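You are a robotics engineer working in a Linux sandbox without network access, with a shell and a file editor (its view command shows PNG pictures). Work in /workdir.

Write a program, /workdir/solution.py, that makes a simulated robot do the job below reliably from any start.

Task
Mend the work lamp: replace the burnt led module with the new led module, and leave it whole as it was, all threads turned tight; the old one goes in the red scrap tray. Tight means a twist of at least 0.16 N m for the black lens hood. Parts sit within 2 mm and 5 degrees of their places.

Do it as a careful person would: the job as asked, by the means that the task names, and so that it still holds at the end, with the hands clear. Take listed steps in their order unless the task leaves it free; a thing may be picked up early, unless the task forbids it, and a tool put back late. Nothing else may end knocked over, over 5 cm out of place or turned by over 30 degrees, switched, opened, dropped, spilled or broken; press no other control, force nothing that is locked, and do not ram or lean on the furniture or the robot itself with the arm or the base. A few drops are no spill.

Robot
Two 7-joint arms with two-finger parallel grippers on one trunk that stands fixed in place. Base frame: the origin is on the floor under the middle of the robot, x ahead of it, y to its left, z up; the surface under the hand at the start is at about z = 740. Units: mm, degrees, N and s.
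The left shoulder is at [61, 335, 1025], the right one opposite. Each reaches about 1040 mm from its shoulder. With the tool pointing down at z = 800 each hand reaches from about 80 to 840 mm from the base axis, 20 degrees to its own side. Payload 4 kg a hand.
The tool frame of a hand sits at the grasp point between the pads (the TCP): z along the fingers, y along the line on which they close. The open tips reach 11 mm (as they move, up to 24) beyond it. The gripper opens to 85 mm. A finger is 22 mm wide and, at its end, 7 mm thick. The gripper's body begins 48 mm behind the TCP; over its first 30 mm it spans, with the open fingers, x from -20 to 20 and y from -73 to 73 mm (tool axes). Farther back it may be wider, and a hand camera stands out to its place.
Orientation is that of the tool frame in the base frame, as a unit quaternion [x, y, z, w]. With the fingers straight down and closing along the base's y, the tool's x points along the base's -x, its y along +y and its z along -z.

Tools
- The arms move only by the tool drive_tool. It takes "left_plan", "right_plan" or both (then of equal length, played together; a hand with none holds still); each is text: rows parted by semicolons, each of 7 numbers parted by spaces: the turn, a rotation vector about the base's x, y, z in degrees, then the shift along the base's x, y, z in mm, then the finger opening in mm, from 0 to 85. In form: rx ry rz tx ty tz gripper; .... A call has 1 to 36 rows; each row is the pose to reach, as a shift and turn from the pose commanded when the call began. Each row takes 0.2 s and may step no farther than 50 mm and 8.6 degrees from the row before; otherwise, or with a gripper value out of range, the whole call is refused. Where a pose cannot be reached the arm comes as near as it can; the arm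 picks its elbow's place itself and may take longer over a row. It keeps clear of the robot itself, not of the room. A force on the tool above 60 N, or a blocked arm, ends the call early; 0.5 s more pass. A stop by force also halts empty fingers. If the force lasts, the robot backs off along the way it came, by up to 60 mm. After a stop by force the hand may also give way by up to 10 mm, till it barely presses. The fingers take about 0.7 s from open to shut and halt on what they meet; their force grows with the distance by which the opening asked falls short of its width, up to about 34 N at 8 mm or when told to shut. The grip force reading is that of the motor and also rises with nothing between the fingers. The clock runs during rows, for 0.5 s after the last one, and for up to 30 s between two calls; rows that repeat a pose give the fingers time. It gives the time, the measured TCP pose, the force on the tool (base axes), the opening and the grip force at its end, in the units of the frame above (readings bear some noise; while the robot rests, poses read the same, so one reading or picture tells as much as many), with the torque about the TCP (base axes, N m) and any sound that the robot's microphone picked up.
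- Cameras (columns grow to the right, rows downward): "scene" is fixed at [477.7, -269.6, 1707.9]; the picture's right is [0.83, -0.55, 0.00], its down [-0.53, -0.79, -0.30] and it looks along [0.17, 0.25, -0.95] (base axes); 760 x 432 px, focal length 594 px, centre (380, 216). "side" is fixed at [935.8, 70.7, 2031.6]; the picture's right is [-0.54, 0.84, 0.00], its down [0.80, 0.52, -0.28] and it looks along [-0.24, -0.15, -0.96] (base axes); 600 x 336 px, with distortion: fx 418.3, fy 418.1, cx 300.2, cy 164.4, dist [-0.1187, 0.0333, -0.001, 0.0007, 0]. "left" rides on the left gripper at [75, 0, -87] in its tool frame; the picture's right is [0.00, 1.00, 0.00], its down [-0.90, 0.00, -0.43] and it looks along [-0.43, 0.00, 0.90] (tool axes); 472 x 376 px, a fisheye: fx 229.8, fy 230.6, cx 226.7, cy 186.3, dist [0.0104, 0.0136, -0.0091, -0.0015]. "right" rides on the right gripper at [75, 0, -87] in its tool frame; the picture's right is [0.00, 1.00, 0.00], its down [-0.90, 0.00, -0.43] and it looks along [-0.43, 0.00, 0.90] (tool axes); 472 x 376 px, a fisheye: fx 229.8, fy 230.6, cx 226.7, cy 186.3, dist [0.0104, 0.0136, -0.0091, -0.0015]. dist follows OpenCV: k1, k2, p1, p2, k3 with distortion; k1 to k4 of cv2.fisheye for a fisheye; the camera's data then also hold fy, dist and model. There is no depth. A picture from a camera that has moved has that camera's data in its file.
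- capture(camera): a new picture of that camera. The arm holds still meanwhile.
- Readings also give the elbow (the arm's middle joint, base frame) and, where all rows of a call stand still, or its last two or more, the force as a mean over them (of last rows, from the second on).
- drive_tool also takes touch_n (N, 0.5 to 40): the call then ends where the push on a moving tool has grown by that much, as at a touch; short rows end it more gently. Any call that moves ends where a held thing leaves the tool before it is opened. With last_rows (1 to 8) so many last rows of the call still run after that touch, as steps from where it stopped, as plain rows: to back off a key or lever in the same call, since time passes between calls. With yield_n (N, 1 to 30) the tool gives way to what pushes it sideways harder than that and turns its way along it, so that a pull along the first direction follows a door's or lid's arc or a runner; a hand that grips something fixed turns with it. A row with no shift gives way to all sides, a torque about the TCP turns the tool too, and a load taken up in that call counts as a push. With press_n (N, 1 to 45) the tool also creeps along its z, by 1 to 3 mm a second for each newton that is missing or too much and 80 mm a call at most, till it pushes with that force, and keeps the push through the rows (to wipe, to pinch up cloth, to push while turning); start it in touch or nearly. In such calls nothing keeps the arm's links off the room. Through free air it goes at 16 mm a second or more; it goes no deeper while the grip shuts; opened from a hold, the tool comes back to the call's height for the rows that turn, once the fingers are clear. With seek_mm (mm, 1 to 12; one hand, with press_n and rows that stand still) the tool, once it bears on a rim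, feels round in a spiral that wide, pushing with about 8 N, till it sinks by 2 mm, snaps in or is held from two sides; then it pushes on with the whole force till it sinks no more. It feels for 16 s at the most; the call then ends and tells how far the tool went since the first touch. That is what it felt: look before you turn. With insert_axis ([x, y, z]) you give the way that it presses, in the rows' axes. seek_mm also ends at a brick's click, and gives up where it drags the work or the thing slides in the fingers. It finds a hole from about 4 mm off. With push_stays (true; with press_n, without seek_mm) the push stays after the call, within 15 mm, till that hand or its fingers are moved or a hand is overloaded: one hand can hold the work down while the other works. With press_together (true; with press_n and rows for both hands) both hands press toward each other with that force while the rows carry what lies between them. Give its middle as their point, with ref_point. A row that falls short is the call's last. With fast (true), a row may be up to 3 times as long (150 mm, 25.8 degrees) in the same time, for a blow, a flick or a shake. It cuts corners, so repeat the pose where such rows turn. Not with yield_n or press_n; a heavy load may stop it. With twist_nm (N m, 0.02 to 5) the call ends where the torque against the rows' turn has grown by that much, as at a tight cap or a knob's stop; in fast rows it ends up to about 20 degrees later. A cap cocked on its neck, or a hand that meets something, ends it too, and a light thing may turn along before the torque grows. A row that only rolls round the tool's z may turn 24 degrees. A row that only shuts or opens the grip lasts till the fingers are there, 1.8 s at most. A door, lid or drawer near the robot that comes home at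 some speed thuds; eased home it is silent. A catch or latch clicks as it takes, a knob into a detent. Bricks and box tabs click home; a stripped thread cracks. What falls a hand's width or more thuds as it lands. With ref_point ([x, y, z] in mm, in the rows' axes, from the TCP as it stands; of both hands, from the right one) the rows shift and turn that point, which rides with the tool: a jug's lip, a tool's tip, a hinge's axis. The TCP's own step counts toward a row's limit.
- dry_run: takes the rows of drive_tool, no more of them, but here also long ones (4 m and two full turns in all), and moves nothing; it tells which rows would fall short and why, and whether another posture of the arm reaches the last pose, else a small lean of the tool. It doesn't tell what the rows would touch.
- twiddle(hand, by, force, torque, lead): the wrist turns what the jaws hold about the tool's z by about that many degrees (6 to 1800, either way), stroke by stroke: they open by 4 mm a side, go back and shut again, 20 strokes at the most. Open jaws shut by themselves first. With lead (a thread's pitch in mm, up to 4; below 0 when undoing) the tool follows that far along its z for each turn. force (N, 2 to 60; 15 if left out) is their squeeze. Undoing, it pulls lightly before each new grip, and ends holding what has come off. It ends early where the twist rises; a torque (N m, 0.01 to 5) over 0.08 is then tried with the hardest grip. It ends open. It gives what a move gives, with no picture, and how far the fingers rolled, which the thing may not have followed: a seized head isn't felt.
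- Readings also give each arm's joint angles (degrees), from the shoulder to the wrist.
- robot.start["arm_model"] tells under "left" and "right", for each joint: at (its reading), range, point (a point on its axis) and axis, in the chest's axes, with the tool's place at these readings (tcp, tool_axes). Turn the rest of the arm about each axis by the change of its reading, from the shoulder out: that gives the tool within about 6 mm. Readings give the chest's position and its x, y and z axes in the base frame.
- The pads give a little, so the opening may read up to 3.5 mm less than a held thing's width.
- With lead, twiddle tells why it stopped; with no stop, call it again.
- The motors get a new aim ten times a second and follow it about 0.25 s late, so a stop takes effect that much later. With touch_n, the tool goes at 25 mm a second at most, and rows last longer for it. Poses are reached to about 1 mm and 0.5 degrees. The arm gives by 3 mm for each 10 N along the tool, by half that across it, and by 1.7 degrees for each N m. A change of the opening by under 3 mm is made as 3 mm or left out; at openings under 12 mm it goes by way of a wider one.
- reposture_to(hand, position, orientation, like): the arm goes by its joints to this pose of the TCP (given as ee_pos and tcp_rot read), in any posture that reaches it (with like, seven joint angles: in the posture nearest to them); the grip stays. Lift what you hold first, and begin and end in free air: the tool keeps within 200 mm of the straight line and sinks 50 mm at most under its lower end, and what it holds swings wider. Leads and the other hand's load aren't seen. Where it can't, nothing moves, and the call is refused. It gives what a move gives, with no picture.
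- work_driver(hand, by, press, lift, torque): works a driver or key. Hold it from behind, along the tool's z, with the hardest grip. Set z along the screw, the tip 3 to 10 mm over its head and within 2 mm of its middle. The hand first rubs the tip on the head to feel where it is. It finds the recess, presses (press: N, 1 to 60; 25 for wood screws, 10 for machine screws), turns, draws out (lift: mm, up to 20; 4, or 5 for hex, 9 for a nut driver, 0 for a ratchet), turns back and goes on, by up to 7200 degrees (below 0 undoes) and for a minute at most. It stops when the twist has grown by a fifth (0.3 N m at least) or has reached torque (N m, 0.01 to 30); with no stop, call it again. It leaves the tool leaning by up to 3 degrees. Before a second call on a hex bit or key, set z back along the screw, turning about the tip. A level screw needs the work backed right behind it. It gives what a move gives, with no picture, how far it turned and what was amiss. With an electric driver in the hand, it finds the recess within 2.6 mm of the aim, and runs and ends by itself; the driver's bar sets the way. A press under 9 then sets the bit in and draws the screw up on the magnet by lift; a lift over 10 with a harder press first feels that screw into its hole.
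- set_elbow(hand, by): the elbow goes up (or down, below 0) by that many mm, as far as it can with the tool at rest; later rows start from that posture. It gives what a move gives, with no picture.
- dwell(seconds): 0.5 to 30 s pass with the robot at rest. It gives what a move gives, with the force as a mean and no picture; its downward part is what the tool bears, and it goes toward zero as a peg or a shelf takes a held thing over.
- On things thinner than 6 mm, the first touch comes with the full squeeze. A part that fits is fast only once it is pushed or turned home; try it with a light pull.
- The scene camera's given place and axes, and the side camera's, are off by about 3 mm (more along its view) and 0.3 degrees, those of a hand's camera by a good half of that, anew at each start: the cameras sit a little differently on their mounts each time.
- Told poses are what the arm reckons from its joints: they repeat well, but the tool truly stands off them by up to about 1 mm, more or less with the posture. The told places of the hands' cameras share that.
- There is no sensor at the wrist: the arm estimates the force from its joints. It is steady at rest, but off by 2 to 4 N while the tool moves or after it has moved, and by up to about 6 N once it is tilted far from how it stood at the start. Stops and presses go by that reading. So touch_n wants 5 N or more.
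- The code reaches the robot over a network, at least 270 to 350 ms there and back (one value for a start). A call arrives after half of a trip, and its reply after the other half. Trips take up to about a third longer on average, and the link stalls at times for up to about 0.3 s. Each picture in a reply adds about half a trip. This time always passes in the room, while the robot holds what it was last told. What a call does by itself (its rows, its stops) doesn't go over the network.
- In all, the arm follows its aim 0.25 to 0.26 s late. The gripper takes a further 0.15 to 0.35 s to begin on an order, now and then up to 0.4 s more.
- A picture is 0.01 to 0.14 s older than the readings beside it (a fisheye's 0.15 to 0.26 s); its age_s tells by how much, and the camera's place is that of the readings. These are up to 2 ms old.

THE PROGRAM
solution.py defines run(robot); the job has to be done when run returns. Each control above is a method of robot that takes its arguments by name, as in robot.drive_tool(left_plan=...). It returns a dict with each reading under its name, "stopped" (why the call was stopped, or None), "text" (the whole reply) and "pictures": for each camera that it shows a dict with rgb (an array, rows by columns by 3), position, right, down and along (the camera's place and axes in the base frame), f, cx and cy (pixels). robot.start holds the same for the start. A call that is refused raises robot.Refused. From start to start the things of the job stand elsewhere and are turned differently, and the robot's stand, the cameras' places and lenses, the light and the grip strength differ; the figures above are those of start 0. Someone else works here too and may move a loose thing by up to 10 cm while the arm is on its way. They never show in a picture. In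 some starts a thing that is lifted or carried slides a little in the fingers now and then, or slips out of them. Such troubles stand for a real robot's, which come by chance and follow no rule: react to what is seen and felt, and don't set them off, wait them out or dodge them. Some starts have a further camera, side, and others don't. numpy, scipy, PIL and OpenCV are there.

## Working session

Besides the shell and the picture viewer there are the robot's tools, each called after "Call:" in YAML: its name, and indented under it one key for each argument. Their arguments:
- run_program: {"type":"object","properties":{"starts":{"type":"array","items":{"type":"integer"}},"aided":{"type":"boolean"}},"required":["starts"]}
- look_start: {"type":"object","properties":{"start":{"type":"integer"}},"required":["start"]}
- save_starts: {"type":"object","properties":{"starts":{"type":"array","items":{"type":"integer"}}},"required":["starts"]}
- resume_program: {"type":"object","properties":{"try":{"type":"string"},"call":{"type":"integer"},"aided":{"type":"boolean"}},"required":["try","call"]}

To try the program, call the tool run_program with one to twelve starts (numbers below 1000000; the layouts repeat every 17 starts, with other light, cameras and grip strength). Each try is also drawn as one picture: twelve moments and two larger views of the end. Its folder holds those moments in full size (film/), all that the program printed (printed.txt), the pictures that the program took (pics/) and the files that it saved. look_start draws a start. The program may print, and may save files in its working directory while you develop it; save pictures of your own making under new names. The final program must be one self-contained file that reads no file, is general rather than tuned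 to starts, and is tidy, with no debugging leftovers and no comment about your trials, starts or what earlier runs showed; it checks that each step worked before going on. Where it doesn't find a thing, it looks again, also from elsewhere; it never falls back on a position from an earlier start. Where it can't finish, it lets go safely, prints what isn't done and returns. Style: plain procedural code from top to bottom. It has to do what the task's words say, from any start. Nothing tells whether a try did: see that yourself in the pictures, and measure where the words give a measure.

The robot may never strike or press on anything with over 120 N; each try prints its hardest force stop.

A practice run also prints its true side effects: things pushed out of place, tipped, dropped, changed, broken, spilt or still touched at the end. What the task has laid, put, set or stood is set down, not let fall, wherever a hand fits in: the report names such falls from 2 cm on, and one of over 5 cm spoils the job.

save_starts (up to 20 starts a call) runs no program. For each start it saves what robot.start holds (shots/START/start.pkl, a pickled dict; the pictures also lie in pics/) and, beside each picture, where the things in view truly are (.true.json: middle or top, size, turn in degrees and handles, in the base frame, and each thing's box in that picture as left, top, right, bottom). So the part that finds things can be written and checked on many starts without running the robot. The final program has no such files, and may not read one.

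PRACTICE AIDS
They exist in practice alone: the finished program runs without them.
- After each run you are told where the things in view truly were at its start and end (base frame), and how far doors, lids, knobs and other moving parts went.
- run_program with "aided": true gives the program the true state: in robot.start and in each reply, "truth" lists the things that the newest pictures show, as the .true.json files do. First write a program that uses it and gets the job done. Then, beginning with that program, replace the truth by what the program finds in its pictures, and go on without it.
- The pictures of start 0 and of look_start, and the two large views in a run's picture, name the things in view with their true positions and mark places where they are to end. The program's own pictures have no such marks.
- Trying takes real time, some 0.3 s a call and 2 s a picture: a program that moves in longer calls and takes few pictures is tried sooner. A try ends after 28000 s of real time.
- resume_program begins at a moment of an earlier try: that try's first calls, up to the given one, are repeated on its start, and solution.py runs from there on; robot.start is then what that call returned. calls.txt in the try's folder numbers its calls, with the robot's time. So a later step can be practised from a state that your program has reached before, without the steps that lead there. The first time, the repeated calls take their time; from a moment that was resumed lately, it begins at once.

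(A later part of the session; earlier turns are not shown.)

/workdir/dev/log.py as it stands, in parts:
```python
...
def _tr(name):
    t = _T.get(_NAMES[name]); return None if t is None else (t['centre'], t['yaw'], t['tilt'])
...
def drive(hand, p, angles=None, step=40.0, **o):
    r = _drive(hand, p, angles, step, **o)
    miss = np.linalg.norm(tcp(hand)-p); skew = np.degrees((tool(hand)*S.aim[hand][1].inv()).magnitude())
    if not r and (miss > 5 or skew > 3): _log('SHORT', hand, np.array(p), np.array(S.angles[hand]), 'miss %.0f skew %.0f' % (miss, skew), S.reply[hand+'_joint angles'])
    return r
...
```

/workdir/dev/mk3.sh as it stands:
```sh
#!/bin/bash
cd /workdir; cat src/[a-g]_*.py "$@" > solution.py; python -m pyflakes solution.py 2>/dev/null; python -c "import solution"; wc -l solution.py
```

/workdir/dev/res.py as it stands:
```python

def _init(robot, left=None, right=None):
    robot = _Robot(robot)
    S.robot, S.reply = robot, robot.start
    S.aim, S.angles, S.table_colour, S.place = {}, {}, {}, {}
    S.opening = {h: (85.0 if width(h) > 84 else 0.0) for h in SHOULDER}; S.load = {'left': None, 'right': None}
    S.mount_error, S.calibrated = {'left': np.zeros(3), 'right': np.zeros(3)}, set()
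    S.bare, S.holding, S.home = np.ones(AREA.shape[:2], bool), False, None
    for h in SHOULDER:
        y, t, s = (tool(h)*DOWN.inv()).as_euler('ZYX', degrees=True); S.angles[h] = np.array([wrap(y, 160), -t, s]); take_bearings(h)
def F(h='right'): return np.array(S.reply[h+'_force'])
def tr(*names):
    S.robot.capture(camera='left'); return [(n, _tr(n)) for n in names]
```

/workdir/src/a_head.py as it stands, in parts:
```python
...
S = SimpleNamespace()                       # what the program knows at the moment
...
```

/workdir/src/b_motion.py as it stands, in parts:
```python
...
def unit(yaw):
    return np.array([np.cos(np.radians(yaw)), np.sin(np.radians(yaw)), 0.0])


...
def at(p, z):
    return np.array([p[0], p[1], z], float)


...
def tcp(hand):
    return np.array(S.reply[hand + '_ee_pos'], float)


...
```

Call:
resume_program:
  try: "023_start5"
  call: 201
  aided: true

```text
start 5: the program ran to its end; ended at 521 s after 33 calls; force stops 0; side effects: none; picture: runs/027_start5/film.png
truly, at the start (base frame, mm): yellow lamp body middle [652.0, 99.0, 765.0], turned -118.0 degrees; reflector middle [636.0, 69.0, 797.0], turned -118.0 degrees; lens middle [636.0, 69.0, 818.0], turned -118.0 degrees; new led module middle [555.0, -129.0, 750.0], turned 168.0 degrees; black lens hood middle [636.0, 69.0, 801.0], turned -118.0 degrees; burnt led module middle [636.0, 69.0, 788.0], turned -118.0 degrees; scrap tray top [596.0, 261.0, 744.0], turned -93.0 degrees; red scrap tray middle [596.0, 261.0, 754.0], turned -93.0 degrees
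truly, at the end (base frame, mm): yellow lamp body middle [642.0, 64.0, 765.0], turned -110.0 degrees; reflector middle [378.0, 29.0, 755.0], turned -108.0 degrees; lens middle [378.0, 29.0, 776.0], turned -108.0 degrees; new led module middle [631.0, 32.0, 788.0], turned 70.0 degrees; black lens hood middle [497.0, 29.0, 758.0], turned -48.0 degrees; burnt led module middle [602.0, 274.0, 754.0], turned -62.0 degrees; scrap tray top [596.0, 261.0, 744.0], turned -93.0 degrees; red scrap tray middle [596.0, 261.0, 754.0], turned -93.0 degrees; work lamp leaflet middle [856.0, -189.0, 873.0], turned -93.0 degrees; returns carton middle [865.0, 420.0, 795.0], turned -84.0 degrees
amp', ([641.0, 64.0, 765.0], -107.0, 0))]
0 [632.2  30.9 823.5] [632.1  30.9 823.8] [ 0.1 -0.2  0.2] ([632.0, 32.0, 798.0], 73.0, 1) False
1 [632.2  30.9 822. ] [631.7  31.3 821.9] [-2.   1.2  1.2] ([631.0, 32.0, 796.0], 73.0, 1) False
2 [632.2  30.9 820.5] [631.6  31.2 821.7] [-1.6  0.7  1.1] ([631.0, 32.0, 796.0], 72.0, 1) False
3 [632.2  30.9 819. ] [631.5  31.2 821.5] [-1.7  0.6  2.8] ([631.0, 32.0, 795.0], 72.0, 1) False
4 [632.2  30.9 817.5] [631.7  31.5 820.4] [-2.5  0.6  4.3] ([631.0, 32.0, 795.0], 72.0, 1) False
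5 [631.9  30.7 816. ] [631.6  31.4 820.1] [-1.9  1.6  5.6] ([631.0, 32.0, 794.0], 72.0, 1) False
6 [631.7  30.6 814.5] [631.5  31.2 819.6] [-2.7  1.1  8. ] ([631.0, 32.0, 794.0], 72.0, 1) False
7 [631.4  30.4 813. ] [631.4  31.2 819.6] [-3.1  1.   9.5] ([631.0, 32.0, 794.0], 72.0, 1) False
8 [631.2  30.3 811.5] [631.5  31.2 819.6] [-3.5  0.6 10.9] ([631.0, 32.0, 794.0], 72.0, 1) False
9 [630.9  30.1 810. ] [631.5  31.2 819.5] [-3.2  1.2 12.8] ([631.0, 32.0, 794.0], 72.0, 1) False
10 [630.7  29.9 808.5] [631.5  31.1 819.5] [-3.7  1.  14.3] ([631.0, 32.0, 794.0], 72.0, 1) False
11 [630.4  29.8 807. ] [631.4  31.3 819.3] [-3.3  0.2 16.6] ([631.0, 32.0, 793.0], 72.0, 1) False
([631.0, 32.0, 794.0], 70.0, 1)
0 [632.2  30.9 825.5] [632.4  30.4 828.9] [-0.2 -0.2  3.3] ([632.0, 32.0, 793.0], 70.0, 3) False
1 [631.8  30.6 823. ] [631.9  30.5 828.9] [-0.2  0.8  5.4] ([631.0, 32.0, 793.0], 70.0, 2) False
2 [631.4  30.4 820.5] [632.3  30.5 828.8] [-1.   0.   9.2] ([632.0, 32.0, 793.0], 70.0, 3) False
3 [630.9  30.1 818. ] [632.5  31.1 828.5] [-0.7  0.7 10.6] ([632.0, 32.0, 792.0], 70.0, 5) False
4 [630.5  29.8 815.5] [632.5  30.8 828. ] [-1.1  0.3 13.2] ([632.0, 32.0, 792.0], 70.0, 4) False
5 [630.1  29.6 813. ] [632.1  31.  827.5] [-1.5 -0.3 15.7] ([632.0, 32.0, 792.0], 70.0, 4) False
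6 [629.7  29.3 810.5] [631.8  31.2 824.8] [-1.1  2.1 13.6] ([631.0, 32.0, 789.0], 70.0, 4) True
7 [629.3  29.  808. ] [631.5  30.7 824.1] [-2.7  0.3 17.4] ([631.0, 32.0, 788.0], 70.0, 2) False
8 [628.8  28.7 805.5] [631.4  30.3 824. ] [-3.2  0.  20.9] ([631.0, 32.0, 788.0], 70.0, 1) False
9 [628.4  28.5 803. ] [631.   30.3 823.9] [-3.1 -0.5 23.3] ([631.0, 32.0, 788.0], 70.0, 1) False
10 [628.   28.2 800.5] [630.9  30.2 823.8] [-3.9 -1.2 26.3] ([631.0, 32.0, 788.0], 70.0, 0) False
11 [627.6  27.9 798. ] [630.9  30.2 823.8] [-5.4 -2.  30. ] ([631.0, 32.0, 788.0], 70.0, 0) False
[('new module', ([631.0, 32.0, 788.0], 70.0, 0)), ('lamp', ([642.0, 64.0, 765.0], -110.0, 0))]
```

```bash
cd /workdir; cat > dev/r1.py <<'E'
def run(robot):
    _init(robot); p = tcp('right'); a = S.angles['right'].copy(); print(p, a, tr('new module', 'lamp'))
    d = unit(-107.5); n = unit(-17.5); c = np.array([631.6, 31.2, 0])
    def peck(q, yaw=0):
        drive('right', at(q, 825), a+(yaw, 0, 0)); f0 = F(); q0 = tcp('right')-c
        drive('right', at(q, 816), step=2); q = tcp('right')-c
        s = '(%4.1f %4.1f > %4.1f %4.1f) %5.1f %4.1f' % (q0@d, q0@n, q@d, q@n, tcp('right')[2], (F()-f0)[2])
        drive('right', at(S.aim['right'][0], 825), step=3); return s
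    for v in (-6, -4.5, -3.5, -2.8, -2.1, -1.4, -0.7, 0, 0.7, 1.4, 2.1, 2.8, 3.5): print('across', v, peck(c+v*n), _tr('new module'))
    for v in (-3, -2.1, -1.4, -0.7, 0.7, 1.4, 2.1, 3): print('along', v, peck(c+v*d), _tr('new module'))
    for v in (-20, -14, -8, 8, 14, 20, 40): print('roll', v, peck(c, v), _tr('new module'))
    print(tr('new module', 'lamp'))
E
dev/mk3.sh dev/log.py dev/res.py dev/r1.py
```

```text
1141 solution.py
```

Call:
resume_program:
  try: "023_start5"
  call: 201
  aided: true

```text
start 5: the program ran to its end; ended at 610 s after 86 calls; force stops 0; side effects: hl body is still touched; hl module is still touched; picture: runs/028_start5/film.png
truly, at the start (base frame, mm): yellow lamp body middle [652.0, 99.0, 765.0], turned -118.0 degrees; reflector middle [636.0, 69.0, 797.0], turned -118.0 degrees; lens middle [636.0, 69.0, 818.0], turned -118.0 degrees; new led module middle [555.0, -129.0, 750.0], turned 168.0 degrees; black lens hood middle [636.0, 69.0, 801.0], turned -118.0 degrees; burnt led module middle [636.0, 69.0, 788.0], turned -118.0 degrees; scrap tray top [596.0, 261.0, 744.0], turned -93.0 degrees; red scrap tray middle [596.0, 261.0, 754.0], turned -93.0 degrees
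truly, at the end (base frame, mm): yellow lamp body middle [641.0, 63.0, 765.0], turned -107.0 degrees; reflector middle [378.0, 29.0, 755.0], turned -108.0 degrees; lens middle [378.0, 29.0, 776.0], turned -108.0 degrees; new led module middle [631.0, 32.0, 799.0], turned 111.0 degrees; black lens hood middle [497.0, 29.0, 758.0], turned -48.0 degrees; burnt led module middle [602.0, 274.0, 754.0], turned -62.0 degrees; scrap tray top [596.0, 261.0, 744.0], turned -93.0 degrees; red scrap tray middle [596.0, 261.0, 754.0], turned -93.0 degrees; work lamp leaflet middle [856.0, -189.0, 873.0], turned -93.0 degrees; returns carton middle [865.0, 420.0, 795.0], turned -84.0 degrees
[632.1  30.9 828. ] [78.8 -0.   0. ] [('new module', ([632.0, 32.0, 802.0], 73.0, 1)), ('lamp', ([641.0, 64.0, 765.0], -108.0, 0))]
across -6 (-0.2 -5.6 > -0.0 -6.5) 820.5  7.6 ([625.0, 34.0, 799.0], 73.0, 1)
across -4.5 (-0.0 -4.9 > -0.4 -4.6) 820.7  7.5 ([627.0, 33.0, 799.0], 73.0, 1)
across -3.5 ( 0.2 -3.6 > -0.2 -3.5) 820.5  6.1 ([628.0, 33.0, 799.0], 72.0, 0)
across -2.8 ( 0.3 -2.6 > -0.1 -2.7) 820.5  6.4 ([629.0, 33.0, 799.0], 72.0, 0)
across -2.1 ( 0.1 -2.0 > -0.4 -2.0) 820.5  6.5 ([629.0, 33.0, 799.0], 72.0, 0)
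across -1.4 (-0.1 -1.0 > -0.1 -0.9) 820.6  5.6 ([630.0, 32.0, 798.0], 72.0, 0)
across -0.7 ( 0.4 -0.4 > -0.0 -0.5) 820.5  7.6 ([631.0, 32.0, 799.0], 72.0, 0)
across 0 (-0.4 -0.5 > -0.5 -0.1) 820.6  6.9 ([631.0, 32.0, 798.0], 72.0, 0)
across 0.7 ( 0.1  0.9 > -0.5  0.9) 820.3  5.2 ([632.0, 32.0, 799.0], 72.0, 1)
across 1.4 ( 0.0  1.9 > -0.7  2.1) 820.2  7.1 ([632.0, 31.0, 798.0], 72.0, 2)
across 2.1 (-0.3  2.6 > -0.5  2.5) 820.4  6.4 ([633.0, 31.0, 798.0], 72.0, 1)
across 2.8 ( 0.2  3.3 > -0.7  3.1) 820.6  6.4 ([634.0, 31.0, 799.0], 72.0, 1)
across 3.5 (-0.0  4.1 > -0.3  4.0) 820.5  7.6 ([635.0, 31.0, 799.0], 72.0, 1)
along -3 (-2.9 -0.2 > -3.4  0.5) 820.7  8.0 ([633.0, 35.0, 799.0], 71.0, 1)
along -2.1 (-2.3  0.2 > -2.4  0.6) 820.7  8.0 ([632.0, 34.0, 798.0], 71.0, 1)
along -1.4 (-1.2  0.2 > -1.9  0.7) 820.6  7.9 ([631.0, 33.0, 799.0], 71.0, 1)
along -0.7 (-0.6 -0.2 > -1.4  0.3) 820.4  8.2 ([632.0, 32.0, 799.0], 71.0, 1)
along 0.7 ( 0.4  0.0 >  0.2  0.2) 820.6  9.2 ([631.0, 32.0, 799.0], 71.0, 1)
along 1.4 ( 1.4 -0.3 >  0.7  0.0) 819.9  4.8 ([631.0, 31.0, 799.0], 71.0, 1)
along 2.1 ( 1.4  0.8 >  1.6 -0.3) 819.7  5.8 ([631.0, 30.0, 799.0], 71.0, 1)
along 3 ( 2.8  0.5 >  2.5  0.1) 820.3  8.4 ([630.0, 29.0, 798.0], 71.0, 1)
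roll -20 (-0.3  0.5 >  0.0  0.5) 820.7  7.1 ([631.0, 32.0, 799.0], 51.0, 1)
roll -14 (-0.2  0.5 > -0.7  0.3) 820.4  6.1 ([632.0, 32.0, 799.0], 57.0, 1)
roll -8 ( 0.0 -0.1 > -0.8 -0.0) 820.5  6.7 ([632.0, 31.0, 799.0], 63.0, 2)
roll 8 (-0.2  0.8 > -0.4  0.2) 821.5  6.6 ([631.0, 32.0, 799.0], 79.0, 1)
roll 14 (-0.1  0.2 > -0.5  0.8) 820.5  5.1 ([631.0, 32.0, 799.0], 85.0, 1)
roll 20 ( 0.0  0.3 > -0.6  1.1) 820.5  8.9 ([631.0, 32.0, 799.0], 91.0, 1)
roll 40 ( 0.5  0.5 > -0.3  0.4) 820.5  6.3 ([631.0, 32.0, 799.0], 111.0, 1)
[('new module', ([631.0, 32.0, 799.0], 111.0, 1)), ('lamp', ([641.0, 63.0, 765.0], -107.0, 0))]
```

```bash
cd /workdir && ls && ls src dev runs && wc -l src/*.py && cat src/a_head.py src/b_motion.py
```

```text
dev
log.txt
pics
runs
shots
solution.py
src
start0
dev:
c1.py
cam.py
data.py
e1.py
e10.py
e11.py
e12.py
e13.py
e14.py
e2.py
e3.py
e4.py
e5.py
e6.py
e7.py
e8.py
e9.py
g1.py
g2.py
g3.py
k2.py
k3.py
kin.py
lay.py
lg.sh
lib.py
log.py
m.png
m2.png
mk.sh
mk2.sh
mk3.sh
mont.py
off.py
ov.py
ov0.png
ov1.png
ov2.png
p1.py
p2.py
p3.py
p4.py
p5.py
p6.py
p7.py
p8.py
r1.py
res.py
src_ctx2
z.py
z1.png
z2.png

runs:
002_start0
003_start12
004_start12
005_start12
006_start12
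007_start12
008_start12
009_start12
012_start12
013_start12
014_start12
015_start12
016_start12
017_start12
018_start12
019_start12
020_start0
020_start1
020_start2
020_start3
020_start4
020_start5
020_start6
020_start7
020_start8
021_start10
021_start11
021_start13
021_start14
021_start15
021_start16
021_start9
022_start12
023_start0
023_start1
023_start2
023_start3
023_start4
023_start5
024_start1
025_start1
026_start1
027_start5
028_start5

src:
a_head.py
b_motion.py
c_see.py
d_find.py
e_plan.py
f_look.py
g_job.py
   42 src/a_head.py
  214 src/b_motion.py
   50 src/c_see.py
  209 src/d_find.py
   94 src/e_plan.py
  102 src/f_look.py
  344 src/g_job.py
 1055 total
"""Mend the work lamp: open it, swap its LED module, scrap the old one and close it tight.

The right hand works from above; the left one holds the lamp, pulls the old module and turns
the new one upright.  Everything is found with the two hand cameras.  Units: mm, degrees, N.
"""
import itertools
from types import SimpleNamespace

import cv2
import numpy as np
from scipy import ndimage
from scipy.spatial.transform import Rotation

TABLE = 740.0
LID = TABLE + 42                            # top of the lamp's case and floor of its socket
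TRAY_RIM = TABLE + 28
SOCKET, SWITCH = 34.0, -38.0                # from the lamp's middle, along it
BODY, PIN = 17.0, 5.0                       # a module's length, and how far its pins are off its axis
SIZE = {'lamp': (134, 58, 91), 'tray': (120, 90, 28), 'hood': (58, 58, 37), 'reflector': (44, 44, 49),
        'new module': (25, 20, 20), 'old module': (25, 20, 20)}

SHOULDER = {'left': np.array([61.0, 335.0, 1025.0]), 'right': np.array([61.0, -335.0, 1025.0])}
OTHER = {'left': 'right', 'right': 'left'}
REST = {'left': (430, 400, 1010), 'right': (430, -400, 1010)}
LOOKOUTS = {'left': [(580, 130, 1010), REST['left']], 'right': [(580, -140, 1010), REST['right']]}
HANDOVER = np.array([540.0, -20.0, 920.0])
CAMERA = np.array([75.0, 0.0, -87.0])       # in the tool frame, like the next two
WRIST = np.array([0.0, 0.0, -310.0])
HULL = np.array([(x * i, y * j, z) for x, y, z in ((20, 73, -48), (50, 50, -140), (70, 70, -310))
                 for i in (-1, 0, 1) for j in (-1, 0, 1)] + [(95, -25, -70), (95, 25, -70)], float)
FINGERTIP, PAD = 23.8, 16.5                 # from the TCP to the fingers' ends, and to where they pinch
REACH = 722.0                               # shoulder to wrist
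TRAVEL = 875.0                              # height at which a hand clears everything on the table
DOWN = Rotation.from_quat([0, 1, 0, 0])
UP = np.array([0.0, 0.0, 1.0])

S = SimpleNamespace()                       # what the program knows at the moment


class Trouble(Exception):
    """A step could not be done."""


# ---------------------------------------------------------------- geometry

def unit(yaw):
    return np.array([np.cos(np.radians(yaw)), np.sin(np.radians(yaw)), 0.0])


def bearing(v):
    return float(np.degrees(np.arctan2(v[1], v[0])))


def wrap(angle, middle=0.0, period=360.0):
    return (angle - middle + period / 2) % period - period / 2 + middle


def at(p, z):
    return np.array([p[0], p[1], z], float)


def apart(p, q):
    return np.linalg.norm(np.asarray(p)[..., :2] - np.asarray(q)[..., :2], axis=-1)


def placed(pose, points):
    """Points of a thing that stands at pose (x, y, yaw), in the base frame; also for many poses."""
    points = np.asarray(points, float)
    pose = np.asarray(pose, float)
    x, y, yaw = np.moveaxis(pose, -1, 0).reshape((3,) + pose.shape[:-1] + (1,) * (points.ndim - 1))
    u, v, z = np.moveaxis(points, -1, 0)
    c, s = np.cos(np.radians(yaw)), np.sin(np.radians(yaw))
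    return np.stack([x + c * u - s * v, y + s * u + c * v, z + 0 * x], -1)


def grid(centre, half, step, z):
    x, y = np.meshgrid(*[c + np.arange(-half, half + step / 2, step) for c in centre[:2]], indexing='ij')
    return np.stack([x, y, np.full_like(x, z)], -1)


def socket(lamp, z=LID):
    return placed(lamp, (SOCKET, 0, z))


def attitude(yaw, tilt=0.0, side=0.0):
    """At yaw 0 the camera faces the robot; tilt leans the hand toward its camera, side across."""
    return Rotation.from_euler('ZYX', [yaw, -tilt, side], degrees=True) * DOWN


def midway(hand, p):
    """The yaw at which the wrist of a hand at p is in the middle of its travel."""
    return bearing(at(p, 0) - SHOULDER[hand]) + 180


def stretch(hand, p, angles):
    return np.linalg.norm(p + attitude(*angles).apply(WRIST) - SHOULDER[hand], axis=-1)


def leaning(hand, p, yaw):
    """Angles of a downward hand over p that leans toward its shoulder as far as reach demands."""
    across = np.radians(yaw - midway(hand, p))
    for lean in range(0, 27, 2):
        angles = (yaw, -lean * np.cos(across), lean * np.sin(across))
        if stretch(hand, at(p, TRAVEL), angles) < REACH:
            break
    return angles


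# ---------------------------------------------------------------- moving

def tcp(hand):
    return np.array(S.reply[hand + '_ee_pos'], float)


def tool(hand):
    return Rotation.from_quat(S.reply[hand + '_tcp_rot'])


def width(hand):
    return S.reply[hand + '_gripper_width']


def holds(hand, name):
    return abs(width(hand) - SIZE[name][1]) < 3.5


def call(control, **arguments):
    S.reply = getattr(S.robot, control)(**arguments)
    return S.reply


def take_bearings(hand):
    """Go on from the pose in which the hand really is."""
    S.aim[hand] = tcp(hand), tool(hand)
    if tool(hand).apply(UP)[2] < -0.9:
        roll = S.reply[hand + '_joint angles'][6] * (1 if hand == 'right' else -1)
        yaw, tilt, side = (tool(hand) * DOWN.inv()).as_euler('ZYX', degrees=True)
        S.angles[hand] = np.array([wrap(yaw, midway(hand, tcp(hand)) + roll), -tilt, side])


def check_load(hand):
    name = S.load[hand]
    if name and not holds(hand, name):
        S.load[hand] = None
        S.place[name] = at(tcp(hand), S.angles[hand][0] + 180)
        raise Trouble('the %s slipped out of the %s hand' % (name, hand))


def drive(hand, p, angles=None, step=40.0, **options):
    """Move in a straight line; returns why the hand stopped short, or None."""
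    p0, a0 = S.aim[hand][0], S.angles[hand]
    a1 = a0 if angles is None else np.append(angles, [0.0, 0.0])[:3]
    lag = (S.aim[hand][1] * attitude(*a0).inv()).as_rotvec(degrees=True)
    count = int(max(np.linalg.norm(p - p0) / step, (np.abs(a1 - a0).sum() + np.linalg.norm(lag)) / 7.5)) + 1
    for first in range(0, count, 20):
        origin, turned = S.aim[hand]
        rows = []
        for share in np.arange(first + 1, min(first + 20, count) + 1) / count:
            S.angles[hand] = a0 + (a1 - a0) * share
            S.aim[hand] = (p0 + (p - p0) * share,
                           Rotation.from_rotvec(lag * (1 - share), degrees=True) * attitude(*S.angles[hand]))
            turn = (S.aim[hand][1] * turned.inv()).as_rotvec(degrees=True)
            rows.append(' '.join('%.3f' % v for v in (*turn, *(S.aim[hand][0] - origin), S.opening[hand])))
        stopped = call('drive_tool', **{hand + '_plan': ';'.join(rows)}, **options)['stopped']
        if stopped:
            take_bearings(hand)
        check_load(hand)
        if stopped:
            return stopped
    return None


def move(hand, p, angles=None, opening=None, within=1.5, step=40.0):
    """Move through free air and make sure that the hand got there."""
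    p = np.array(p, float)
    angles = np.append(S.angles[hand] if angles is None else angles, [0.0, 0.0])[:3]
    if opening is not None:
        S.opening[hand] = opening
    for _ in range(5):
        stopped = drive(hand, p, angles, step)
        if stopped and 'left the tool' not in stopped:
            raise Trouble('the %s hand was stopped on its way: %s' % (hand, stopped))
        miss = np.linalg.norm(tcp(hand) - p)
        skew = np.degrees((tool(hand) * attitude(*angles).inv()).magnitude())
        if miss < within and skew < max(0.3, 0.5 * within):
            return
        take_bearings(hand)
    if miss > 3 + within or skew > 3:
        raise Trouble('the %s hand does not reach %s' % (hand, np.round(p)))


def stand(hand, rows=1, **options):
    """Rows that stand still, to grip or to press."""
    return call('drive_tool', **{hand + '_plan': ';'.join(['0 0 0 0 0 0 %.1f' % S.opening[hand]] * rows)}, **options)


def press(hand, force, rows=2, **options):
    text = stand(hand, rows, press_n=force, **options)['text']
    take_bearings(hand)
    check_load(hand)
    return text


def grip(hand, opening):
    S.opening[hand], S.load[hand] = opening, None
    stand(hand)


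def grasp(hand, name):
    """Close on a thing; the thin reflector gets a lighter grip."""
    opened = S.opening[hand]
    grip(hand, 38 if name == 'reflector' else 0)
    if not holds(hand, name):
        grip(hand, opened)
        raise Trouble('the %s hand did not get hold of the %s' % (hand, name))


def carry(hand, name):
    """From now on that hand answers for the thing."""
    S.load[hand] = name
    S.place.pop(name, None)


def rise(hand, z=TRAVEL):
    if tcp(hand)[2] < z - 4:
        move(hand, at(S.aim[hand][0], z), within=4)


def travel(hand, p, angles=None, opening=None, within=1.5):
    """Up, across and down to p."""
    rise(hand)
    if p[2] < TRAVEL - 2:
        move(hand, at(p, TRAVEL), angles, opening, within=4)
    move(hand, p, angles, opening, within)


def rest(hand):
    if hand == 'left' and S.holding:
        grip('left', 85)
        S.holding = False
    if np.linalg.norm(tcp(hand) - REST[hand]) > 20:
        travel(hand, REST[hand], (90,), within=4)


def touch(hand, p, force=7.0):
    """Go slowly toward p; True if the hand met something on the way."""
    return drive(hand, np.array(p, float), step=4.0, touch_n=force) is not None


def reach_down(hand, p):
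    """Lower the open hand round a thing."""
    if touch(hand, p, 8) and tcp(hand)[2] > p[2] + 2.5:
        raise Trouble('the %s hand met something on its way down' % hand)
    if np.linalg.norm(tcp(hand) - p) > 1:
        move(hand, p, within=1)
```

```bash
cd /workdir && cat src/c_see.py src/d_find.py
```

```text
# ---------------------------------------------------------------- pictures

def look(hand):
    """A new picture of that hand's camera, with colours reckoned against the table's."""
    return develop(hand, S.robot.capture(camera=hand)['pictures'][hand])


def develop(hand, picture):
    view = SimpleNamespace(hand=hand, picture=picture, tool=tool(hand))
    view.axes = np.array([picture['right'], picture['down'], picture['along']], float)
    view.position = np.array(picture['position'], float) + view.tool.apply(S.mount_error[hand])
    rgb = cv2.GaussianBlur(np.asarray(picture['rgb'], np.float32), (0, 0), 0.7) + 6
    hue = np.stack([np.log(rgb[..., 0] / rgb[..., 1]), np.log(rgb[..., 1] / rgb[..., 2])], -1)
    bright = rgb.mean(-1) > 80
    if hand not in S.table_colour:
        ahead = to_pixels(view, grid(tcp(hand) + [60, 0, 0], 130, 10, TABLE)).round().astype(int)
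        column, row = ahead[(ahead >= 0).all(-1) & (ahead < rgb.shape[1::-1]).all(-1)].T
        S.table_colour[hand] = np.median(rgb[row, column][bright[row, column]], 0)
    table = S.table_colour[hand]
    for tolerance in (0.05, 0.025):
        alike = bright & (np.abs(hue - np.log(table[:2] / table[1:])).max(-1) < tolerance)
        if alike.sum() > 3000:
            table = np.median(rgb[alike], 0)
    r, g, b = np.moveaxis(rgb / table, -1, 0)
    view.rgb = np.dstack([r, g, b])
    view.light = (r + g + b) / 3
    view.warmth = np.log(g / b)
    view.brass = np.log(r / b)
    view.yellow = np.clip((g - b) / 0.6, 0, 1)
    view.red = np.clip((r - 1.5 * g) / 0.25, 0, 1)
    view.black = np.clip(-view.warmth / 0.1, 0, 1) * np.clip((0.95 - view.light) / 0.2, 0, 1)
    view.silver = np.clip((b - (r + g) / 2) / 0.1, 0, 1) * (view.light > 0.4)
    view.table = np.float32((np.abs(np.log(r / g)) < 0.06) & (np.abs(view.warmth) < 0.045) & (view.light > 0.45))
    return view


def to_pixels(view, points):
    picture = view.picture
    x, y, z = np.moveaxis((points - view.position) @ view.axes.T, -1, 0)
    radius = np.hypot(x, y) + 1e-9
    angle = np.minimum(np.arctan2(radius, z), 1.4)
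    scale = angle * np.polyval([*picture['dist'][3::-1], 1], angle ** 2) / radius
    return np.stack([picture['cx'] + picture['f'] * x * scale, picture['cy'] + picture['fy'] * y * scale], -1)


def sample(view, field, points):
    """What a field of the picture reads at points of the base frame."""
    pixels = to_pixels(view, np.asarray(points, float))
    return ndimage.map_coordinates(field, [pixels[..., 1], pixels[..., 0]], order=1)

def patches(view, field, z, smallest, largest):
    """The points of each patch, of an area in that range, that a field shows at height z."""
    ground = grid(view.position, min(500, 2.2 * (view.position[2] - z)), 2, z)
    count, labels, stats, _ = cv2.connectedComponentsWithStats(np.uint8(sample(view, field, ground) > 0.45))
    return [ground[labels == k] for k in range(1, count) if smallest < 4 * stats[k, cv2.CC_STAT_AREA] < largest]


def circle(radius, z=0.0, count=36):
    return np.array([radius * unit(a) + z * UP for a in np.arange(count) * 360 / count])


def box_rim(length, breadth, shift=0.0, spacing=3.0):
    """An outline as its points and their outward normals."""
    along = [u for u in np.arange(0, 0.43 * length, spacing) for u in {u, -u}]
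    across = [v for v in np.arange(0, 0.37 * breadth, spacing) for v in {v, -v}]
    rim = [(u + shift, k * breadth / 2, 0, 0, k, 0) for u in along for k in (-1, 1)]
    rim += [(k * length / 2 + shift, v, 0, k, 0, 0) for v in across for k in (-1, 1)]
    return np.hsplit(np.array(rim, float), 2)


def silhouette(view, pose, rim, low, high):
    """Set an upright thing's rim to the heights at which the camera sees its outline."""
    points, normals = rim
    facing = ((view.position - placed(pose, points)) * placed((0, 0, pose[2]), normals)).sum(-1) > 0
    return points + np.where(facing, low, high)[:, None] * UP, normals


def contrast(view, field, poses, outline, widths=(0.6, 1.2, 2.4)):
    """By how much a field is stronger inside an outline than outside, for each pose."""
    points, normals = outline
    offsets = np.array(widths)[:, None, None] * normals
    step = sample(view, field, placed(poses, points - offsets)) - sample(view, field, placed(poses, points + offsets))
    return step.mean((-1, -2))


def climb(score, pose, step):
    """The pose of the best score nearby, and that score."""
    pose, step = np.array(pose, float), np.array(step, float)
    moves = np.array(list(itertools.product(*[(0, -1, 1) if s else (0,) for s in step])))
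    for _ in range(60):
        scores = score(pose + moves * step)
        best = int(np.argmax(scores))
        pose += moves[best] * step
        step *= 0.5 if best == 0 else 1.0
        if step.max() < 0.03:
            break
    return pose, float(scores[best])


def surrounded(view, field, p, radius):
    return float(sample(view, field, circle(radius, TABLE + 5) + at(p, 0)).mean())


def best_of(found):
    found = [f for f in found if f is not None]
    return max(found, key=lambda f: f[1])[0] if found else None


# ---------------------------------------------------------------- finding things

def fit_lamp(view, pose):
    """Fit the yellow case and the frame of its switch, leaving out what the hood may hide."""
    for step in (3.0, 0.5):
        rim = box_rim(134, 58)
        points, normals = silhouette(view, pose, rim, np.where(rim[1][:, 0], LID - 5, TABLE + 2), LID - 0.8)
        seen = placed(pose, points)
        rays = (view.position - seen) / (view.position[2] - seen[:, 2:])
        passing = np.array([seen + rays * (z - seen[:, 2:]) for z in (LID, LID + 18, LID + 37)])
        clear = np.linalg.norm((passing - socket(pose))[..., :2], axis=-1).min(0) > 33
        case = points[clear], normals[clear]
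        switch = silhouette(view, pose, box_rim(20, 14, SWITCH, 1.5), LID, LID + 2)
        widths = step * np.array([0.6, 1.2, 2.0]) + 0.3
        pose, score = climb(lambda poses: 0.7 * contrast(view, view.yellow, poses, case, widths)
                            - 0.3 * contrast(view, view.yellow, poses, switch, np.minimum(widths, 2)),
                            pose, (step, step, step))
    sides = contrast(view, view.yellow, pose, case, (3.0,))
    frame = -contrast(view, view.yellow, pose, switch, (2.5,))
    paper = sample(view, view.silver, placed(pose, case[0] + 7 * case[1])).mean()
    return (pose, score) if sides > 0.35 and frame > 0.3 and paper < 0.35 else None


def find_lamp(view):
    found = []
    for patch in patches(view, view.yellow, LID, 1800, 20000):
        around = grid(patch.mean(0), 60, 2, LID)
        blanks = np.uint8(sample(view, view.yellow, around) < 0.35)
        count, labels, stats, _ = cv2.connectedComponentsWithStats(blanks)
        for k in range(1, count):
            if 30 < stats[k, cv2.CC_STAT_AREA] < 130:
                switch = around[labels == k].mean(0)
                poses = np.array([(*(switch - SWITCH * unit(yaw))[:2], yaw) for yaw in range(-180, 180, 4)])
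                rim = box_rim(134, 58)
                scores = contrast(view, view.yellow, poses, (rim[0] + LID * UP, rim[1]), (3, 6))
                found.append(fit_lamp(view, poses[np.argmax(scores)]))
    return best_of(found)


def find_tray(view):
    found = []
    for patch in patches(view, view.red, TRAY_RIM, 5000, 22000):
        (x, y), (a, b), yaw = cv2.minAreaRect(np.float32(patch[:, :2]))
        for pose in ((x, y, yaw), (x, y, yaw + 90)):
            outline = silhouette(view, pose, box_rim(120, 90), TABLE + 8, TRAY_RIM)
            pose, score = climb(lambda poses: contrast(view, view.red, poses, outline, (2, 4, 8)), pose, (4, 4, 4))
            if score > 0.4 and surrounded(view, view.table, pose, 95) > 0.4:
                found.append((pose, score))
    return best_of(found)


def find_round(view, field, z, radius, profile):
    """Middle of a round thing's top; the profile weighs what the field reads at some radii."""
    spots = grid(view.position, min(400, 1.6 * (view.position[2] - z)), 2, z)
    kernel = np.zeros((41, 41))
    for r, weight in profile:
        np.add.at(kernel, tuple(np.round(circle(r, count=90)[:, :2] / 2 + 20).astype(int).T), weight / 90)
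    match = cv2.filter2D(sample(view, field, spots), -1, kernel)
    found = []
    for spot in spots[(match > 0.6) & (match == ndimage.maximum_filter(match, 15)) & read_map(S.bare, spots)]:
        top = circle(radius, z), circle(1.0)
        pose, score = climb(lambda poses: contrast(view, field, poses, top), at(spot, 0), (1, 1, 0))
        on_lamp = sample(view, view.yellow, placed(pose, circle(radius + 20, z))).mean() > 0.06
        if surrounded(view, view.table, pose, radius + 30) > 0.5 and not on_lamp and (
                sample(view, field, placed(pose, circle(radius + 10, z))) > 0.5).mean() < 0.2:
            found.append((pose, score))
    return best_of(found)


def find_hood(view):
    return find_round(view, view.black, TABLE + 37, 27.5, ((16, -0.4), (22, 0.5), (25.5, 0.5), (32, -0.6)))


def find_reflector(view):
    """Its wall mirrors the table, so only its mouth and the lens stand out."""
    return find_round(view, view.silver, TABLE + 32, 22, ((10, 0.5), (19, 0.5), (26, -0.5), (31, -0.5)))


def spot_module(view, others=()):
    """Where a small silver thing lies on the table, apart from the others."""
    found = []
    for patch in patches(view, view.silver, TABLE + 16, 50, 650):
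        middle = patch.mean(0)
        alone = surrounded(view, view.table, middle, 27)
        if alone > 0.7 and np.ptp(patch, axis=0).max() < 36 and all(apart(middle, p) > 18 for p in others):
            found.append((at(middle, 0), alone * min(len(patch), 40)))
    return best_of(found)


def fit_module(view, p):
    """Middle of the lying module's body and the yaw toward its LED, seen from straight above."""
    z = TABLE + 19
    for _ in range(3):
        around = grid(p, 15, 0.5, z)
        weight = sample(view, view.silver, around) ** 2
        if weight.sum() < 250:
            return None
        p = (around * weight[..., None]).sum((0, 1)) / weight.sum()
    around = grid(p, 7, 0.5, z)
    gx, gy = np.gradient(sample(view, view.light, around))
    inner = np.linalg.norm(around - p, axis=-1) < 6.2
    stripes = ((gx + 1j * gy)[inner] ** 2).sum() / (gx ** 2 + gy ** 2)[inner].sum()
    pose = np.array([p[0], p[1], np.degrees(np.angle(stripes)) / 2 + 90])
    ends = np.hsplit(np.array([(k * BODY / 2, v, z, k, 0, 0) for k in (-1, 1) for v in (-5, -4, -3, -2, 2, 3, 4, 5)]), 2)
    poses = np.array([pose + u * unit(pose[2]) for u in np.arange(-3, 3, 0.1)])
    scores = contrast(view, view.silver + view.light, poses, ends)
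    pose = poses[np.argmax(scores)]
    beyond = placed(pose, [[[(k * u, v, z - 5) for u in (12, 13, 14)] for v in np.arange(-8, 8.1, 0.5)] for k in (-1, 1)])
    lines = np.array([sample(view, field, beyond).mean(-1) for field in (view.brass, view.light / 2)])
    behind, ahead = np.linalg.norm(lines[..., 4:-4] - (lines[..., 8:] + lines[..., :-8]) / 2, axis=0).max(-1)
    if abs(stripes) < 0.5 or scores.max() < 0.4 or abs(behind - ahead) < 0.05:
        return None
    return pose + (180 * UP if ahead > behind else 0)


def find_holes(view, lamp):
    """Middle and direction of the socket's two brass rings, or None if they don't show."""
    rings = [circle(1.0, count=12) * radius + (u, 0, LID) for radius in (1.9, 3.4, 0.3) for u in (-PIN, PIN)]
    rings = np.array(rings).reshape(3, -1, 3)

    def score(poses):
        return sample(view, view.rgb[..., 0], placed(poses, rings)).mean(-1) @ (1, -0.7, -0.3)

    poses = grid(socket(lamp), 4, 0.5, lamp[2]).reshape(-1, 3)
    pose, clearness = climb(score, poses[np.argmax(score(poses))], (0.3, 0.3, 0))
    blue = sample(view, view.warmth, placed(pose, [(0, v, LID) for v in (-6, -4, 4, 6)])).mean()
    return pose if clearness > 0.05 and blue < -0.3 else None



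def fit_pins(shots):
    """Offset, turn and depth of the pins under the right hand, from views at several of its yaws."""
    strokes = [(u, 0, -depth) for u in (-PIN, PIN) for depth in (-1.5, 1.2, 3.0, 4.8, 7.5)]
    weights = np.array([-1, 1, 1, 1, -1] * 2) / 6 / len(shots)

    def score(guesses):
        total = 0
        for view, pose, z in shots:
            right = view.axes[0]
            points = placed(pose, placed(guesses[..., :3], strokes))
            points += guesses[..., None, 3:4] * right + (z - guesses[..., None, 4:]) * UP
            ridge = sum(k * sample(view, view.brass, points + v * right) for k, v in ((1, 0), (-0.5, -1.7), (-0.5, 1.7)))
            total = total + ridge @ weights
        return total

    guesses = np.array(list(itertools.product(np.arange(-6, 6.1, 1), (0,), range(0, 180, 10),
                                              np.arange(-5, 5.1, 1), np.arange(24, 45, 2))), float)
    fits = [climb(score, guess, (0.4, 0.4, 4, 0.4, 0.8)) for guess in guesses[np.argsort(-score(guesses))[:3]]]
    guess, clearness = max(fits, key=lambda fit: fit[1])
    return (guess[:3], guess[4] + 6) if clearness > 0.08 else None
```

```bash
cd /workdir && cat src/e_plan.py src/f_look.py
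```

```text
# ---------------------------------------------------------------- room on the table

AREA = grid((600, 0), 560, 4, TABLE)


def chart(view):
    """Note where the picture shows bare table."""
    near = apart(AREA, view.position) < 1.8 * (view.position[2] - TABLE)
    S.bare |= ndimage.binary_opening(near & (sample(view, view.table, AREA) > 0.6), np.ones((3, 3)))


def covered(name, margin):
    x, y, yaw = S.place[name]
    along, across = (np.abs((AREA - (x, y, 0)) @ unit(yaw + turn)) for turn in (0, 90))
    return (along < SIZE[name][0] / 2 + margin) & (across < SIZE[name][1] / 2 + margin)


def relief(without=None):
    """Heights over the table; what is unknown counts as low at its edge and tall farther in."""
    unknown = ~S.bare
    behind = np.cumsum(S.bare, 0) > 0
    heights = unknown * 30 + behind * 6 * np.maximum(ndimage.distance_transform_edt(unknown) - 3, 0)
    for name in S.place:
        if name != without:
            heights = np.maximum(heights, covered(name, 2) * SIZE[name][2])
    return ndimage.maximum_filter(heights, 5)


def read_map(values, points):
    cells = np.round((np.asarray(points) - AREA[0, 0])[..., :2] / 4).astype(int).clip(0, len(AREA) - 1)
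    return values[cells[..., 0], cells[..., 1]]


def room(heights, points):
    """How far points are from everything that stands on the table, and from its edge."""
    return read_map(4 * ndimage.distance_transform_edt(heights == 0) + 8, points)


def fits(hand, p, angles, heights, opening=85.0, reserve=0.0):
    """Whether the hand can come down to p (one or many) without touching anything."""
    tips = [(x, k * y, FINGERTIP) for x in (-11, 11) for y in (opening / 2, opening / 2 + 12) for k in (-1, 1)]
    points = p[..., None, :] + attitude(*angles).apply(np.vstack([HULL, tips]))
    below = read_map(heights, points)
    free = ((below == 0) | (points[..., 2] > TABLE + below)).all(-1)
    return free & (np.maximum(stretch(hand, p, angles), stretch(hand, p * (1, 1, 0) + TRAVEL * UP, angles)) < REACH - reserve)


def switch_end(lamp):
    """TCP and angles of the left hand that holds the lamp."""
    return placed(lamp, (-48, 0, TABLE + 24)), (wrap(lamp[..., 2].mean() + 180, 90), -60)


def hood_end(lamp):
    """TCP and angles of the right hand that holds the lamp down."""
    return placed(lamp, (47, 0, TABLE + 27)), (wrap(lamp[..., 2].mean() + 180, 90), 32)


def workable(lamps, heights, reserve=0.0):
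    """Whether both hands can do their parts at lamps of one yaw."""
    return ((abs(wrap(lamps[..., 2], -90) + 90) < 30 - reserve / 2)
            & (room(heights, placed(lamps, [(u, 0, 0) for u in range(-75, 76, 25)])).min(-1) > 45 + reserve)
            & fits('left', *switch_end(lamps), heights, reserve=15 + reserve)
            & fits('right', *hood_end(lamps), heights, reserve=15 + reserve)
            & fits('right', socket(lamps, LID + 27), (0,), heights, reserve=15 + reserve))


def work_pose():
    """The nearest pose of the lamp that is well workable."""
    lamp, heights = S.place['lamp'], relief('lamp')
    choices = []
    for yaw in np.unique(np.clip(wrap(lamp[2], -90) + np.arange(-30, 31, 10), -110, -70)):
        lamps = grid(lamp, 240, 12, yaw).reshape(-1, 3)
        choices += list(lamps[workable(lamps, heights, 12)])
    if not choices:
        raise Trouble('there is no room to work on the lamp')
    return min(choices, key=lambda pose: apart(pose, lamp) + abs(wrap(pose[2] - lamp[2])))


def free_spot(name, hands, near):
    """The best place to set a thing down: roomy, in reach, out of the hands' way at the lamp."""
    spots = AREA[::3, ::3].reshape(-1, 3)
    space = room(relief(), spots)
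    cost = apart(spots, near) + 8 * np.maximum(0, 85 - space) + 1e4 * (space < SIZE[name][0] / 2 + 25)
    for first, last, berth in ((-75, 100, 125), (-300, -75, 175 * S.holding)):
        lane = placed(S.place['lamp'], [(u, 0, 0) for u in range(first, last + 1, 25)])
        cost += 8 * np.maximum(0, berth - apart(spots[:, None], lane).min(-1))
    for hand in hands:
        cost += 1e4 * (stretch(hand, spots + (TRAVEL - TABLE) * UP, (0,)) > REACH - 25)
    cost += 1e4 * (spots[:, 0] < 330)
    if cost.min() >= 1e4:
        raise Trouble('there is no room for the ' + name)
    return spots[np.argmin(cost)]


# ---------------------------------------------------------------- looking

def sight(view, name):
    """The pose at which the picture shows a thing, or None."""
    if 'module' not in name:
        return {'lamp': find_lamp, 'tray': find_tray, 'hood': find_hood, 'reflector': find_reflector}[name](view)
    others = [S.place[other] for other in S.place if 'module' in other and other != name]
    return spot_module(view, others)


def nearer_hand(p):
    return 'right' if apart(p, SHOULDER['right']) < max(700, apart(p, SHOULDER['left'])) else 'left'


def hover(hand, p, z=TRAVEL, turns=(0, -45, 45, -90, 90, -135, 135)):
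    """A picture from straight above p, with the TCP at height z if there is room for that."""
    heights = relief()
    for height, turn in itertools.product((z, z + 20, TRAVEL, TRAVEL + 60), turns):
        yaw = midway(hand, p) + turn
        angles = leaning(hand, p + CAMERA[0] * unit(yaw), yaw)
        spot = at(p - attitude(*angles).apply(CAMERA), height)
        if fits(hand, spot - 8 * UP, angles, heights, S.opening[hand], reserve=-8):
            travel(hand, spot, angles)
            view = look(hand)
            chart(view)
            return view
    raise Trouble('the %s hand cannot look at %s' % (hand, np.round(p[:2])))


def search(name):
    """Look for a thing all over the table."""
    for hand in ('left', 'right') if name == 'tray' else ('right', 'left'):
        rest(OTHER[hand])
        for p, yaw in itertools.product(LOOKOUTS[hand], (90, 200)):
            travel(hand, p, (yaw,), within=4)
            pose = sight(look(hand), name)
            if pose is not None:
                S.place[name] = pose
                return
    raise Trouble('the %s is nowhere to be seen' % name)


def examine(hand, name, **where):
    """Find a thing's exact pose from close above it; returns the picture that showed it."""
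    z = TABLE + 75 if 'module' in name else TABLE + 110
    for height in (z, TRAVEL + 50, z, z, z):
        if not (S.holding and hand == 'right'):
            rest(OTHER[hand])
        view = hover(hand, S.place[name], height, **where)
        pose = sight(view, name)
        if pose is None and height > z:
            search(name)
        elif pose is not None:
            S.place[name] = pose
            if height == z and apart(view.position, pose) < 15:
                pose = fit_module(view, pose) if 'module' in name else pose
                if pose is not None:
                    S.place[name] = pose
                    return view
    raise Trouble('the %s does not show clearly' % name)


def calibrate(hand, name):
    """Two looks from opposite sides tell by how much a camera is off on its mount."""
    while hand not in S.calibrated:
        first = examine(hand, name, turns=(-90, -45, -135, -160)).tool.as_matrix(), S.place[name]
        second = examine(hand, name, turns=(90, 135, 45, 160)).tool.as_matrix(), S.place[name]
        if apart(first[1], second[1]) < 12:
            S.mount_error[hand][:2] += np.linalg.solve((first[0] - second[0])[:2, :2], (second[1] - first[1])[:2])
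            S.calibrated.add(hand)


def confirm(hand, name, tolerance=7.0):
    """A last look before the hand goes down, in case the thing was moved meanwhile."""
    pose = sight(look(hand), name)
    if pose is None or apart(pose, S.place[name]) > tolerance:
        if pose is not None:
            S.place[name] = pose
        raise Trouble('the %s is no longer where it was' % name)


def survey():
    """Map the table and find the lamp, the tray and the new module."""
    views = []
    for hand in ('right', 'left'):
        rest(hand)
        views.append(look(hand))
    for hand in ('left', 'right'):
        rest(OTHER[hand])
        travel(hand, LOOKOUTS[hand][0], (90,), within=4)
        views.append(look(hand))
    for view in views:
        chart(view)
    for name in ('lamp', 'tray', 'new module'):
        found = [(pose, -apart(pose, view.position)) for view in views for pose in [sight(view, name)] if pose is not None]
        if found:
            S.place[name] = best_of(found)
        else:
            search(name)
        S.bare |= covered(name, 20)
```

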